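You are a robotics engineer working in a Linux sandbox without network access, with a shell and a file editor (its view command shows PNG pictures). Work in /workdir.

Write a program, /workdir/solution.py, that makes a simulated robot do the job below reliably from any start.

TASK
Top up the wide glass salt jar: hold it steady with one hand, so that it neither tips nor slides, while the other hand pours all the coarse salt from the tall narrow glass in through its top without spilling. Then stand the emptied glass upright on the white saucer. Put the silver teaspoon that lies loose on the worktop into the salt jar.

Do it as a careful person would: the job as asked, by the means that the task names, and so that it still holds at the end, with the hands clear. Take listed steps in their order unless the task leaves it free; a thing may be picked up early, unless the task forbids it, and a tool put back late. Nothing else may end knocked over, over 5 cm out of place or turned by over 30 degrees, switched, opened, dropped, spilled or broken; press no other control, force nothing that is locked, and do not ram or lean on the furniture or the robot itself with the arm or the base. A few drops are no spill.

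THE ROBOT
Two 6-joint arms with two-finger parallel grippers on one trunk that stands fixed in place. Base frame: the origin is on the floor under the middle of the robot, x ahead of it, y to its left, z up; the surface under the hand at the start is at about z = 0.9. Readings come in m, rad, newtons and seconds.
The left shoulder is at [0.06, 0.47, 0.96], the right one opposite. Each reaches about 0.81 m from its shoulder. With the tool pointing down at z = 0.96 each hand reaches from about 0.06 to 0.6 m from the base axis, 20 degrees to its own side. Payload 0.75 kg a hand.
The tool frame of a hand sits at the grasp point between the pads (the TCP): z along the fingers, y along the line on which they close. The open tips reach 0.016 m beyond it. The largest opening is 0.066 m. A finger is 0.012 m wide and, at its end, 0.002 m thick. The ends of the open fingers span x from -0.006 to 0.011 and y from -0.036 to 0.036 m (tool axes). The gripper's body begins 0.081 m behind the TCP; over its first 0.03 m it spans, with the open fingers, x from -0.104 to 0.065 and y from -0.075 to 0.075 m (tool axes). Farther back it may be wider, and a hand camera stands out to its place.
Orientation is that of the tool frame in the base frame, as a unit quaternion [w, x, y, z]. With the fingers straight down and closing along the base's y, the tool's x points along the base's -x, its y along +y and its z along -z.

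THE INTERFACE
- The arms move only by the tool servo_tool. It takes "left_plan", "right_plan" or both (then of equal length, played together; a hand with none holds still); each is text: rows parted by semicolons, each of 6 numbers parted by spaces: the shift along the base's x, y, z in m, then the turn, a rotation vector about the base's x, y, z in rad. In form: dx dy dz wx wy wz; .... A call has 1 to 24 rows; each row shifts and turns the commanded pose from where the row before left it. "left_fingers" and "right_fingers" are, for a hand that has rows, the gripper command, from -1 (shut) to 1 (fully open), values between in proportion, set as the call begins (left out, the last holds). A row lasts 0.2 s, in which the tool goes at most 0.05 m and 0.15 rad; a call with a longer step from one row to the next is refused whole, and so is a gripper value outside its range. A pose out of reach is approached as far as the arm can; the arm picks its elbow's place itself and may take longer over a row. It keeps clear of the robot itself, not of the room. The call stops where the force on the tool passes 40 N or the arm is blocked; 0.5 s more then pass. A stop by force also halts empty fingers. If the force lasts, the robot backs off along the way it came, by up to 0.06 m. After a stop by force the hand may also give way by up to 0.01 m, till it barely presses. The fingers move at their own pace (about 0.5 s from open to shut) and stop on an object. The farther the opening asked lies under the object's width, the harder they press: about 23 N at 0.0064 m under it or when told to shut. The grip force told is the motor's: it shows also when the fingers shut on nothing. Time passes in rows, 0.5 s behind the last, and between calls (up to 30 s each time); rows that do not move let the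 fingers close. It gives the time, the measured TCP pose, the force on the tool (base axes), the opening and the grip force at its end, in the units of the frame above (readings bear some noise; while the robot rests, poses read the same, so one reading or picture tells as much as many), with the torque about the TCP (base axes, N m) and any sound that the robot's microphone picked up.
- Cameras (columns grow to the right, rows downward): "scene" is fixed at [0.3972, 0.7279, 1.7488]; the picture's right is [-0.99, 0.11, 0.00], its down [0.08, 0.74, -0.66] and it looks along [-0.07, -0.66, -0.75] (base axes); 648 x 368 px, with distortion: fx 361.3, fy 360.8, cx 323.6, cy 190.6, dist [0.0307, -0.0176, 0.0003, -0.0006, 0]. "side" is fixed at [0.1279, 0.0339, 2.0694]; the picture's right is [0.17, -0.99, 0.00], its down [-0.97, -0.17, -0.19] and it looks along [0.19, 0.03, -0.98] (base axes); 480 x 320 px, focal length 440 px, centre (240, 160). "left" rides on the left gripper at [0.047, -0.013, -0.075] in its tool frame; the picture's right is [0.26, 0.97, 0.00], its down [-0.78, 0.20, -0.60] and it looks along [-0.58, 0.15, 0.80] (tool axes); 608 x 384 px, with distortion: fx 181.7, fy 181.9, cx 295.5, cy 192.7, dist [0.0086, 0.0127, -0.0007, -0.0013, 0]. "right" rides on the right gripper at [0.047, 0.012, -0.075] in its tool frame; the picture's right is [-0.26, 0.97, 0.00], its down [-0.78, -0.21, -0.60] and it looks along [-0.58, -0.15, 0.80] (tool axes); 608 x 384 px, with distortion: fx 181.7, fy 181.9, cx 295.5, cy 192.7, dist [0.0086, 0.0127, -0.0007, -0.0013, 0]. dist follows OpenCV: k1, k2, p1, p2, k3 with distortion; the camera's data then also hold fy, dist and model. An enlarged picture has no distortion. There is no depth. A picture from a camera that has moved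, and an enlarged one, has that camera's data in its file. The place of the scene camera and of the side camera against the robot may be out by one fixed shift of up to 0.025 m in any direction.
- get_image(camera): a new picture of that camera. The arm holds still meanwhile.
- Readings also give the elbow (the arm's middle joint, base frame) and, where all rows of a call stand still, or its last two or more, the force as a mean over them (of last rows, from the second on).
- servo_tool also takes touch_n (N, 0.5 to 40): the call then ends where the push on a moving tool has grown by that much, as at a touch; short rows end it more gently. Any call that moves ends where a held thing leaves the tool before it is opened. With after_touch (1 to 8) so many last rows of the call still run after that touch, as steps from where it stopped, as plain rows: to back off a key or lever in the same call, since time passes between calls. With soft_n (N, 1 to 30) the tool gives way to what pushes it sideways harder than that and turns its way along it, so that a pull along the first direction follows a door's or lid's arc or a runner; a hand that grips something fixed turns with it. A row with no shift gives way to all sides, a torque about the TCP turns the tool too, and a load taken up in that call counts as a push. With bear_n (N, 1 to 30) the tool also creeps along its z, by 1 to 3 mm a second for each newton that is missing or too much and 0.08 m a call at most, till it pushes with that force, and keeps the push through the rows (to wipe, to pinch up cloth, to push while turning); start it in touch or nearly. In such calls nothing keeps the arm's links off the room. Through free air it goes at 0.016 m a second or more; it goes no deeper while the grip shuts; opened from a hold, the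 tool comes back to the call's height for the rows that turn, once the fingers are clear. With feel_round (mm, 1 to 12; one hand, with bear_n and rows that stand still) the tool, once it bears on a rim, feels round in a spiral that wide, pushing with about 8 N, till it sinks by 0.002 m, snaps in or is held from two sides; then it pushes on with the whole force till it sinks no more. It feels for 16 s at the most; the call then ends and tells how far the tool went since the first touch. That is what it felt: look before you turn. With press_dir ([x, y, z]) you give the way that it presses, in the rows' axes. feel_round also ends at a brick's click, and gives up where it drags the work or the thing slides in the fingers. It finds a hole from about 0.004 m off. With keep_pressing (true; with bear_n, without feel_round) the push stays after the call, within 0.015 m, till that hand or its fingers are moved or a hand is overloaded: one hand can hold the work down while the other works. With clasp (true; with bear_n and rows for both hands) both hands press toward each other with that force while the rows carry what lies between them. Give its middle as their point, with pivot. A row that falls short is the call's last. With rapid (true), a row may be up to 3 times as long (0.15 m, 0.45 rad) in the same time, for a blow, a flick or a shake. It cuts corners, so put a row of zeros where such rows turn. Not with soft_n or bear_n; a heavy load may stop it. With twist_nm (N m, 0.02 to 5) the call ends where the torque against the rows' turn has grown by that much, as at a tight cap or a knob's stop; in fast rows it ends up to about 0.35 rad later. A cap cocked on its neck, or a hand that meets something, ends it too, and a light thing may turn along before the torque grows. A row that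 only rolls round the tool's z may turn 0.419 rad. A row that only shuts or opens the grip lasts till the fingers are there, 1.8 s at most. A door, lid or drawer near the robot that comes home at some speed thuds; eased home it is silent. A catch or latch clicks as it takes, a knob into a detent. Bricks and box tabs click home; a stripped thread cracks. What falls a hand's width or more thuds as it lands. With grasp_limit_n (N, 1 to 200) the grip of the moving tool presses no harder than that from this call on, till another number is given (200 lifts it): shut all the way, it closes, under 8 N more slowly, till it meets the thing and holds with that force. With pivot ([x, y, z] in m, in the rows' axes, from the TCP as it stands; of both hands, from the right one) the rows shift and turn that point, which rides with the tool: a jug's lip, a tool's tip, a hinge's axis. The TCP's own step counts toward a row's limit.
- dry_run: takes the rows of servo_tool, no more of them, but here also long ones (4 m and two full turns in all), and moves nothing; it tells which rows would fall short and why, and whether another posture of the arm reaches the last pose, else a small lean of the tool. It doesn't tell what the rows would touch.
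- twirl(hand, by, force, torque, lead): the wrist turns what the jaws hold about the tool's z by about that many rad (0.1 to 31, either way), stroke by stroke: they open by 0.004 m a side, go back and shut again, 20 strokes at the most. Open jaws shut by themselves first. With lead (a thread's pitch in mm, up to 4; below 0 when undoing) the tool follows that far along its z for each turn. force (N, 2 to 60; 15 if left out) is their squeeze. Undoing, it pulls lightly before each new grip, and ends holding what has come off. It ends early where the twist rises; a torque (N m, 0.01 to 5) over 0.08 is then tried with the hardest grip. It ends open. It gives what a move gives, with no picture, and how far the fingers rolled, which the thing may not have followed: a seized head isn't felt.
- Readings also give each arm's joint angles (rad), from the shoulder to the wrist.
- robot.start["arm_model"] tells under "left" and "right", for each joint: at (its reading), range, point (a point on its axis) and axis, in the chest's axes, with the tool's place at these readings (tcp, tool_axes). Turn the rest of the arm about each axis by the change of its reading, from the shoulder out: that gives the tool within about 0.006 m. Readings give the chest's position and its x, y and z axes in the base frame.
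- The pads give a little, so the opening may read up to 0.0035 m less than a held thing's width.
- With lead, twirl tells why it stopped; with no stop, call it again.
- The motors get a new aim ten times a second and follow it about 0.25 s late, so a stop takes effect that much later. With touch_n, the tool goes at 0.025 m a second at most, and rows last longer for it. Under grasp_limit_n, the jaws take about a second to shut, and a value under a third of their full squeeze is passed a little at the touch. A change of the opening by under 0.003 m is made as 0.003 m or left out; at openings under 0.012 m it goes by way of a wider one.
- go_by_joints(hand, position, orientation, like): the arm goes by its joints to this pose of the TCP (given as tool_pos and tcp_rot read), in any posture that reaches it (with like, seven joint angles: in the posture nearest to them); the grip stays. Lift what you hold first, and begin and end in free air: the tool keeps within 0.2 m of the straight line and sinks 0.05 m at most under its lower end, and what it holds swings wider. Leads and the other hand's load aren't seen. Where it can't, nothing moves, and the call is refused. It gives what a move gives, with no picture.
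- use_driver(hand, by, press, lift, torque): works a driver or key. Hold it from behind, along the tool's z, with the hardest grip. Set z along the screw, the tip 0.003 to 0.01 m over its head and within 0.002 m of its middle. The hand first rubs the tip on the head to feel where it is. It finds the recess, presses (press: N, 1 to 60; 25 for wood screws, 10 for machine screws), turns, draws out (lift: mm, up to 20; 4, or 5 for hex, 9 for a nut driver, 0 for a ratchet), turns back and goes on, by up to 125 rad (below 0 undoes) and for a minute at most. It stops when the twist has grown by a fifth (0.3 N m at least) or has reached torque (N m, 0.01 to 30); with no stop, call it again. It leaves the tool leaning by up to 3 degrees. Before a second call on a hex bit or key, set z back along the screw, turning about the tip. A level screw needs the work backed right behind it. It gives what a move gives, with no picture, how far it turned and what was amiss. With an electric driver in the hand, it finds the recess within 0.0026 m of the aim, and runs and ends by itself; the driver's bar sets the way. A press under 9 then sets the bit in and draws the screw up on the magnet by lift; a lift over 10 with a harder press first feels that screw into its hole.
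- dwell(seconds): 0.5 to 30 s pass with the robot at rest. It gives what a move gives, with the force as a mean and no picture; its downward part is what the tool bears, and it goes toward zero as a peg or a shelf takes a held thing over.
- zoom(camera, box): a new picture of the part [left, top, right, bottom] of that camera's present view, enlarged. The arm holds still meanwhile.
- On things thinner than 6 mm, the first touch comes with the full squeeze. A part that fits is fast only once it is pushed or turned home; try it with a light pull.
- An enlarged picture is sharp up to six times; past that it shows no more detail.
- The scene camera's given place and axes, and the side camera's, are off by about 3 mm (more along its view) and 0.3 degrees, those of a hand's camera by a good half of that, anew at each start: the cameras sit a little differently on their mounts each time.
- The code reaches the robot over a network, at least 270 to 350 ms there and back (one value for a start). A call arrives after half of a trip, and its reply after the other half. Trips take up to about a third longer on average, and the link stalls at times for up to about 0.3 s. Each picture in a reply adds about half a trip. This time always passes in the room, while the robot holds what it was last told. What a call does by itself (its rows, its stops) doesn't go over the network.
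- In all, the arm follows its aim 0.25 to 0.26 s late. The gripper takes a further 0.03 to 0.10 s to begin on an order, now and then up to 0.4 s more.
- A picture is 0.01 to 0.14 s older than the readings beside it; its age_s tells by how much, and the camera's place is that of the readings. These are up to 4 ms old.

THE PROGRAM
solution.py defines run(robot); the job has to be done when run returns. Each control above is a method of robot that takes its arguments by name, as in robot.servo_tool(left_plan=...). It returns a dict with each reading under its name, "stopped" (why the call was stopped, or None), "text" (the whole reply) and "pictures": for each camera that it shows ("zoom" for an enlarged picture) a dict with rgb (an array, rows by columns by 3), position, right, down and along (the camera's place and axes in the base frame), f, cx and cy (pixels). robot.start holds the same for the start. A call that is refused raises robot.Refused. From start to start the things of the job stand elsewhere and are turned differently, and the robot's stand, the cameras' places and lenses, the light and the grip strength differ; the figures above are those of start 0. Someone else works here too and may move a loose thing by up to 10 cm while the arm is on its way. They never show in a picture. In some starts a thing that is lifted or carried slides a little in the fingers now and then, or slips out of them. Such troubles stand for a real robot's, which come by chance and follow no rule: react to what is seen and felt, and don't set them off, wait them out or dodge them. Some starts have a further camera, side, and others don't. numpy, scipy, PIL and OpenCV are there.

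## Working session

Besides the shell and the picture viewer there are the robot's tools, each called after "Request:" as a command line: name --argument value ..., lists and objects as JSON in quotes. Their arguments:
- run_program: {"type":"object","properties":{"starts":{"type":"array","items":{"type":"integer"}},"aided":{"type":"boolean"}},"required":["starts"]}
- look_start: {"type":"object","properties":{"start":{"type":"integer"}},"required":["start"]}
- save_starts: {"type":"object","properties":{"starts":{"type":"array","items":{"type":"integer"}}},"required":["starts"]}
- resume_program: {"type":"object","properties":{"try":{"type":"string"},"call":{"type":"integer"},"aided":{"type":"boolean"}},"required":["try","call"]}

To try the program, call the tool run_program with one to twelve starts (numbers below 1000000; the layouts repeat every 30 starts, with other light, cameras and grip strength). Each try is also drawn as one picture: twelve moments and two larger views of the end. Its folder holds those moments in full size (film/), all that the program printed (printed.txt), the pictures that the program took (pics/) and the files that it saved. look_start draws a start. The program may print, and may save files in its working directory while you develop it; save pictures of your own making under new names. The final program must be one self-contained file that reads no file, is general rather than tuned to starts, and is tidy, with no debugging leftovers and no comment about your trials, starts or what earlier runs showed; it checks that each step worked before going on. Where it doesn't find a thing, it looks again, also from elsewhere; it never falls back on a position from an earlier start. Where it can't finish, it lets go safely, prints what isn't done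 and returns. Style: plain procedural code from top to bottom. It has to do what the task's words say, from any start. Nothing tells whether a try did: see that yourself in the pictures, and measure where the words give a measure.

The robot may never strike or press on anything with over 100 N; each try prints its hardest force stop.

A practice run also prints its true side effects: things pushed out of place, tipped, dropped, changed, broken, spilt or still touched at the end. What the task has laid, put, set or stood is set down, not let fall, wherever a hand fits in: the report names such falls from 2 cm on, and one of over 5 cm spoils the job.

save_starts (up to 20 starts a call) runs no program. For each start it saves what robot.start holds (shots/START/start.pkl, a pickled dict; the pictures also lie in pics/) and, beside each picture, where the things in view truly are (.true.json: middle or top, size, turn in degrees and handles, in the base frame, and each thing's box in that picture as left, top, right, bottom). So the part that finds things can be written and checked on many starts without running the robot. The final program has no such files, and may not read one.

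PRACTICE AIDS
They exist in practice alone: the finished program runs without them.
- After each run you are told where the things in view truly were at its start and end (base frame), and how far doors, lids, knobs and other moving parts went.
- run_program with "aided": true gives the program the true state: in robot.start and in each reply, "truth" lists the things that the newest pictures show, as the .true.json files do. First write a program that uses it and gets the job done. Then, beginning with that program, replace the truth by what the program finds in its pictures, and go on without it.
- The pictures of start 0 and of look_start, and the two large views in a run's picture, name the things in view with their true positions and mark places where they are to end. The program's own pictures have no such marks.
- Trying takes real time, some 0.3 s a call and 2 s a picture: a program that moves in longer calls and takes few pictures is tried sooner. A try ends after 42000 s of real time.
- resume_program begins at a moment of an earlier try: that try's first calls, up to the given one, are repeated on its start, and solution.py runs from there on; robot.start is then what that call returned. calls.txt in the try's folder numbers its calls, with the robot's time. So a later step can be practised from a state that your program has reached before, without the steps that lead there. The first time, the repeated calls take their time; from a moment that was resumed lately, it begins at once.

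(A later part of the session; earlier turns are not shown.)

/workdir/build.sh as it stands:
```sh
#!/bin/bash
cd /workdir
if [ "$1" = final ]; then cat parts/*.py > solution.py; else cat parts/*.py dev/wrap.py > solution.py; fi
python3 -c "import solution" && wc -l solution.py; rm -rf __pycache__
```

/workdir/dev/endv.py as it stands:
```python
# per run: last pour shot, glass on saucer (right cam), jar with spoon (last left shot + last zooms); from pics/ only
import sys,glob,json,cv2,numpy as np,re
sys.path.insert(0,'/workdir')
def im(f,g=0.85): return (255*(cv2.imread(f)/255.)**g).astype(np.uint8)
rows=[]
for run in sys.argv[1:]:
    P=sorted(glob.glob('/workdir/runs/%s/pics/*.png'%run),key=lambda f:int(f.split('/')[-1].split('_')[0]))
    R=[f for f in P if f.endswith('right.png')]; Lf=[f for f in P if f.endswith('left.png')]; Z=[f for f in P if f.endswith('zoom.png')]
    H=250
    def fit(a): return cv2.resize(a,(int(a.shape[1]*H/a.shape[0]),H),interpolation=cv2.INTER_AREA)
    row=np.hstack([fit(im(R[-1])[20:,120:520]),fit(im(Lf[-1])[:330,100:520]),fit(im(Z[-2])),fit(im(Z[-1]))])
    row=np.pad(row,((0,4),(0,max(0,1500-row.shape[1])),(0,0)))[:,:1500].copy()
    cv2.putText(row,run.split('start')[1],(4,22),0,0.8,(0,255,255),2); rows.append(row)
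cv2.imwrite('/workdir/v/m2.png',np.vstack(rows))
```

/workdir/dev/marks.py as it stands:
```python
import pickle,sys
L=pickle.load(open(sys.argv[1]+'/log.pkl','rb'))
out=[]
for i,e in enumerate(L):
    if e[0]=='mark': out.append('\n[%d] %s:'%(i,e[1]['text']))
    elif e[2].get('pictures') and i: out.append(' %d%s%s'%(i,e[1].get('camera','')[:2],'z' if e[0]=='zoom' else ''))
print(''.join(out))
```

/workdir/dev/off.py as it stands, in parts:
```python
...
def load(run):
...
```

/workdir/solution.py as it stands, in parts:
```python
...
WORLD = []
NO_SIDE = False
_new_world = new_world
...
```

View /workdir/v/m1.png

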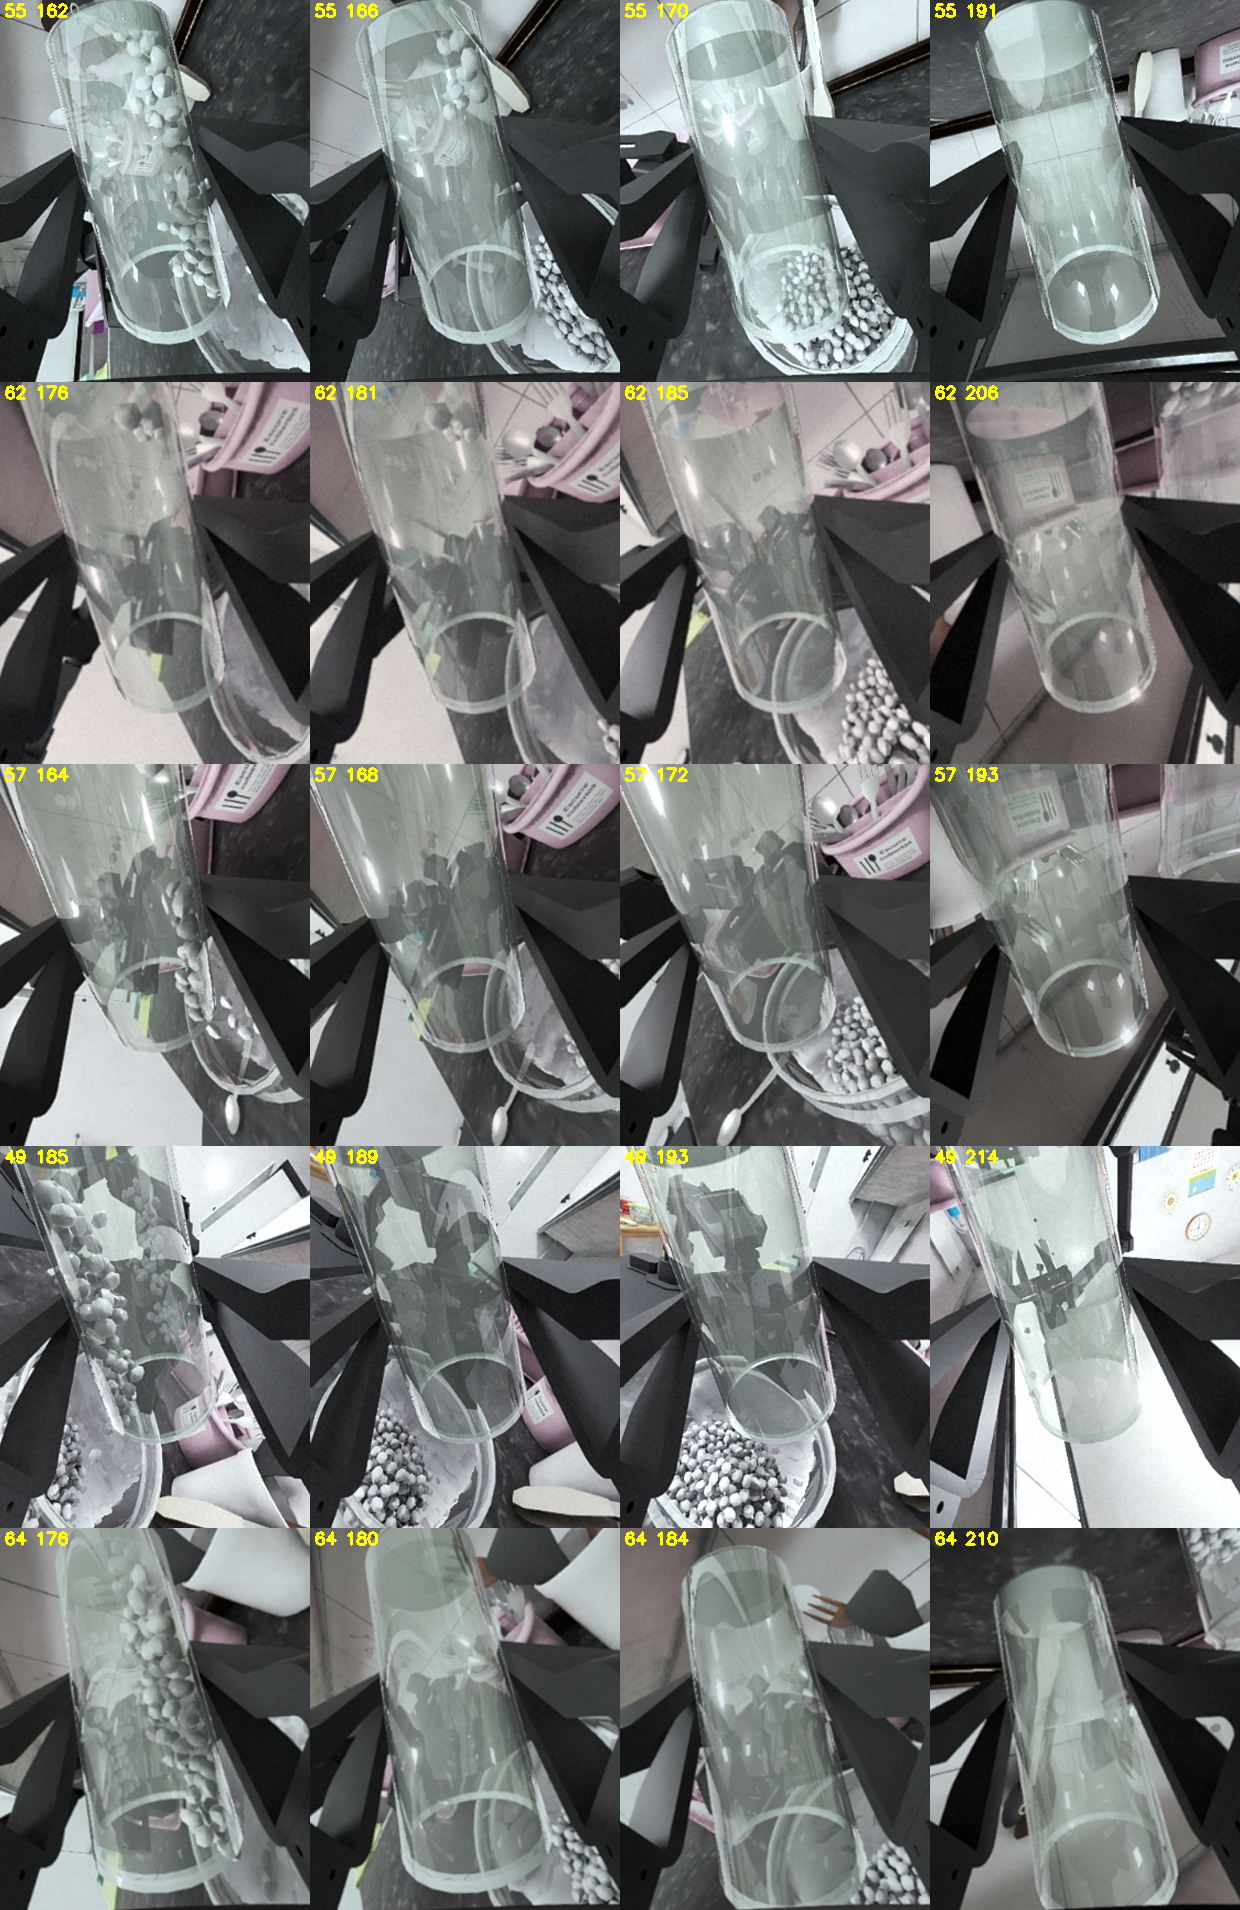

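View /workdir/v/m2.png

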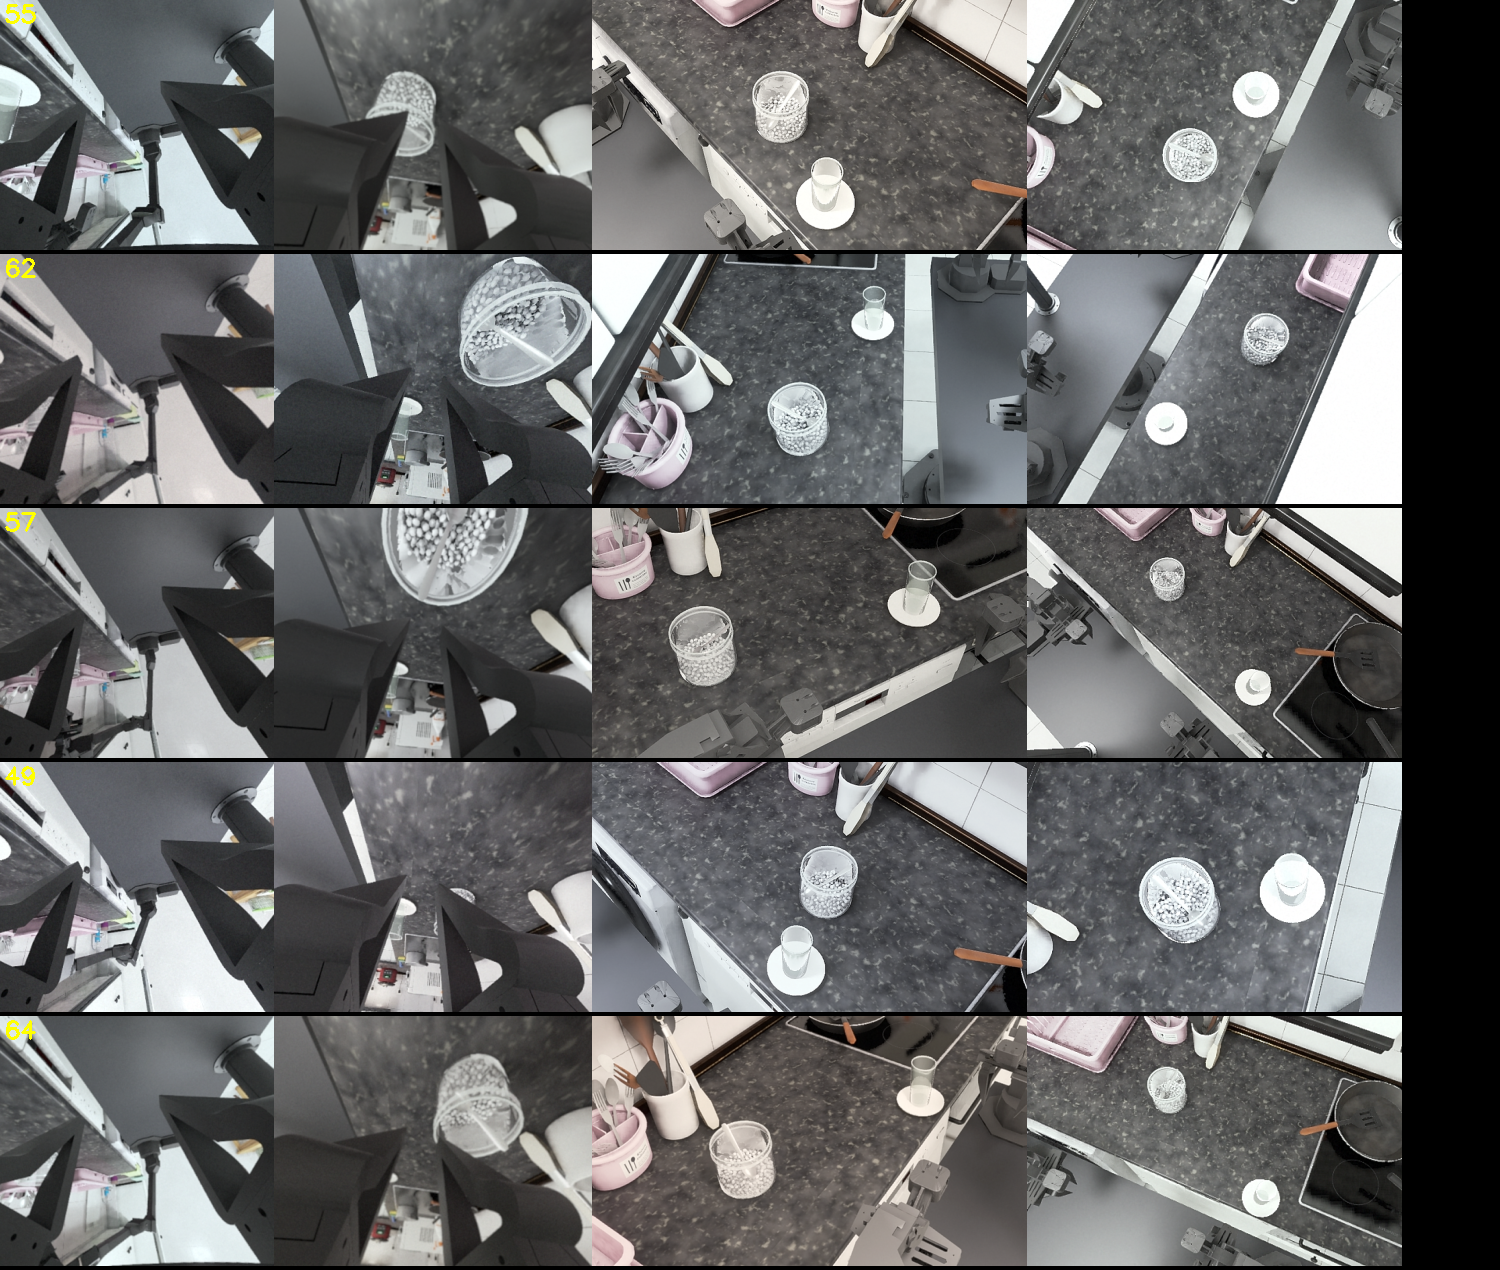

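```bash
cd /workdir/dev; python3 - <<'EOF'
s=open('endv.py').read()
s=s.replace("fit(im(R[-1])[20:,120:520]),","fit(im([f for f in R if int(f.split('/')[-1].split('_')[0])<n][-1])[20:,150:520]),")
s=s.replace("    H=250\n","""    H=250
    C=open('/workdir/runs/%s/calls.txt'%run).read().splitlines()
    n=int(R[-2].split('/')[-1].split('_')[0])
    for f in R[::-1]:
        j=json.load(open(f[:-4]+'.json'))
        if j['position'][0]>0.17: n=int(f.split('/')[-1].split('_')[0])+1; break
""")
open('endv.py','w').write(s)
EOF
python3 endv.py 030_start43 030_start63 030_start66 030_start61 030_start51;  python3 marks.py ../runs/030_start64 | cut -c1-110 | sed -n '/hold_jar/,/shows_salt/p'; python3 marks.py ../runs/030_start66 | cut -c1-110 | sed -n '/hold_jar/,/recover/p'
```

```text
[124] hold_jar -> True:
[125] plan_pour -> [30. -1.  7. 14.]: 127ri
[128] best_of -> [-2  0  1  6 -6] 0.78: 130ri
[131] best_of -> [  0   1   1 -76   3] 0.80: 133ri
[134] best_of -> [  0   0   1 -10   2] 0.82: 136ri
[137] best_of -> [ 0  0  1 -1 -6] 0.82: 139ri
[140] best_of -> [  1  -2   0 -67   8] 0.84:
[141] carry_glass -> True:
[142] plan_pour -> None:
[143] tip_glass -> False:
[144] pour_salt -> False: 145le 146ri 147scz 148siz
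[149] recover -> None:
[150] plan_pour -> [38. -1. 13. 14.]: 152ri
[153] best_of -> [ 0  1  0 -8  2] 0.85: 155ri
[156] best_of -> [ 0  1  1  2 -1] 0.82: 158ri
[159] best_of -> [  0  -1   2 -76  -4] 0.75:
[160] carry_glass -> True:
[161] plan_pour -> [38. -1. 13. 26.]: 163ri
[164] best_of -> [0 1 0 8 3] 0.83:
[165] plan_pour -> [38. -1. 13. 26.]: 167ri
[168] best_of -> [  0  -1  -1 -70   8] 0.79:
[169] plan_pour -> [45. -1. 13. 26.]: 171ri
[172] best_of -> [  1   0  -1  20 -15] 0.65:
[173] plan_pour -> [45. -1. 13. 26.]: 176ri
[177] best_of -> [ 0  0  1 -7  2] 0.67:
[178] plan_pour -> [45. -1. 13. 26.]: 180ri
[181] best_of -> [ -2  -1   2 -21  -5] 0.74:
[182] plan_pour -> [45. -1.  7. 26.]: 184ri
[185] best_of -> [  3   0 -12  30   5] 0.72:
[186] shows_salt -> False:
[127] hold_jar -> True:
[128] plan_pour -> [98.  1.  7. 14.]: 130ri
[131] best_of -> [ 0 -1  0  4 -2] 0.89: 133ri
[134] best_of -> [ -4   0  54  78 -39] 0.68:
[135] carry_glass -> False:
[136] pour_salt -> False: 138ri
[139] best_of -> [ 0  0 -1  5 -6] 0.77: 141ri
[142] best_of -> [ -1   0   1 -10  20] 0.76: 144ri
[145] best_of -> [ -1   1   1  -8 -14] 0.70: 147ri
[148] best_of -> [  1  -1  -1   7 -13] 0.70: 150ri
[151] best_of -> [ 1  0  0  5 12] 0.70:
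[152] carry_glass -> True:
[168] sink_to_touch right -> True:
[169] lower_glass -> True:
[171] set_fingers right -> 0.066:
[173] set_glass_down -> None:
[175] set_fingers left -> 0.0334:
[179] travel left -> True: 180le 181ri 182scz 183siz
[184] recover -> None:
[233] hold_jar -> True:
[234] plan_pour -> [90.  1.  7. 14.]: 236ri
[237] best_of -> [-1  0  1  8  2] 0.78: 239ri
[240] best_of -> [ 0  0 -1 15  0] 0.72: 242ri
[243] best_of -> [ 0  0  0 -3 12] 0.69: 245ri
[246] best_of -> [ -2  -1   0 -35  -7] 0.73:
[247] carry_glass -> True:
[248] plan_pour -> [90.  1.  7. 14.]: 250ri
[251] best_of -> [  0  -1   1  -8 -13] 0.74:
[252] plan_pour -> [90.  1.  7. 14.]: 254ri
[255] best_of -> [ 0  0  0 -7 -5] 0.81:
[256] plan_pour -> [98.  1. 13. 14.]: 258ri
[259] best_of -> [ 0  2  0 12 16] 0.78:
[260] plan_pour -> [98.  1. 13. 14.]: 263ri
[264] best_of -> [  0   0   0 -20   4] 0.71:
[265] plan_pour -> [98.  1. 13. 14.]: 267ri
[268] best_of -> [  0   0   1 -14 -10] 0.75:
[269] plan_pour -> [98.  1. 13. 14.]: 271ri
[272] best_of -> [ 0  0 -2  7 -2] 0.71:
[273] shows_salt -> False:
[274] plan_pour -> [98.  1. 13. 14.]: 276ri
[277] best_of -> [ 0  0  2 12  9] 0.67:
[280] tip_glass -> True:
[282] set_fingers left -> 0.0339:
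[284] pour_salt -> True:
[287] travel left -> True: 288le 289scz 290siz 292ri
[293] best_of -> [  2   1  -5 -36   1] 0.59: 295ri
[296] best_of -> [ 0  0 -1 18 -5] 0.62: 298ri
[299] best_of -> [  0   0   1 -12   6] 0.60: 301ri
[302] best_of -> [ 0  0 -1  7  1] 0.59:
[303] carry_glass -> True: 304le 305ri 306scz 307siz
[308] still_there saucer -> True:
[321] sink_to_touch right -> True:
[322] lower_glass -> True: 323le 324ri 325scz 326siz
[327] still_there saucer -> True:
[329] set_fingers right -> 0.0657: 331ri
[332] best_of -> [-2  3  0] 0.49:
[333] close_look glass -> True:
[335] travel right -> True:
[336] stand_glass -> True:
[337] plan_spoon -> True:
[339] set_fingers left -> 0.0298:
[341] travel left -> True: 342le 343scz 344siz
[345] best_of -> [ 0  1 -3] 0.72:
[346] close_look spoon -> True:
[347] come_to left spoon -> True: 350le
[351] best_of -> [0 0 0] 0.71:
[352] close_look spoon -> True:
[361] sink_to_touch left -> True:
[363] set_fingers left -> 0.0097:
[364] grip_thing left spoon -> True:
[366] take_spoon -> True:
[369] travel left -> True: 370le 371ri 372scz 373siz
[374] still_there jar -> True:
[380] set_fingers left -> 0.0238:
[383] travel left -> True: 384le 385scz 386siz
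[387] best_of -> [ 372   44 4241] 0.18:
[388] search spoon -> [0.3719 0.0439 0.9   ] [0. 0. 1.] 0.18:
[390] travel left -> True: 391scz 392siz
[393] best_of -> [487 -84  72] 0.18:
[394] search spoon -> [ 0.4869 -0.0841  0.9   ] [0. 0. 1.] 0.18:
[395] put_spoon -> True:
[396] end:
```

View /workdir/v/m2.png

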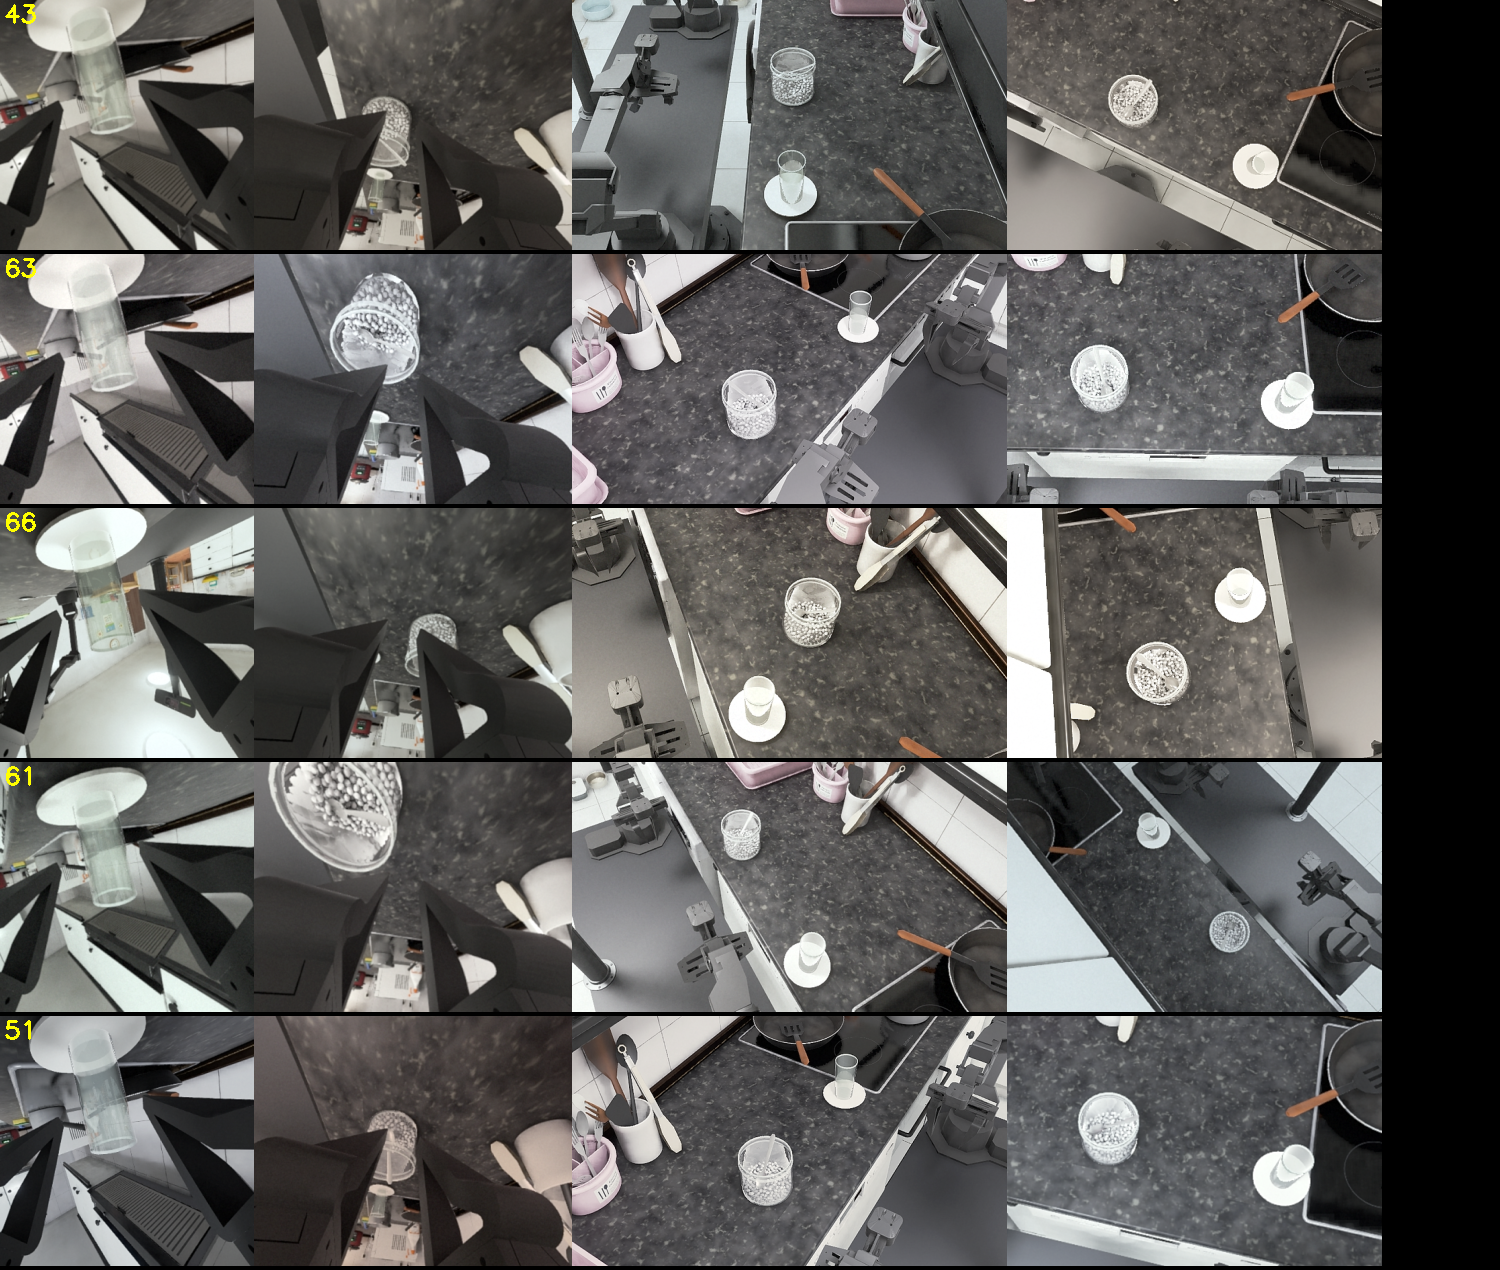

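```bash
cd /workdir; cp -r parts dev/parts_v4; ./build.sh; sed -i 's/^NO_SIDE = False/NO_SIDE = True/' solution.py; grep -n "^NO_SIDE" solution.py
```

```text
1772 solution.py
1724:NO_SIDE = True
```

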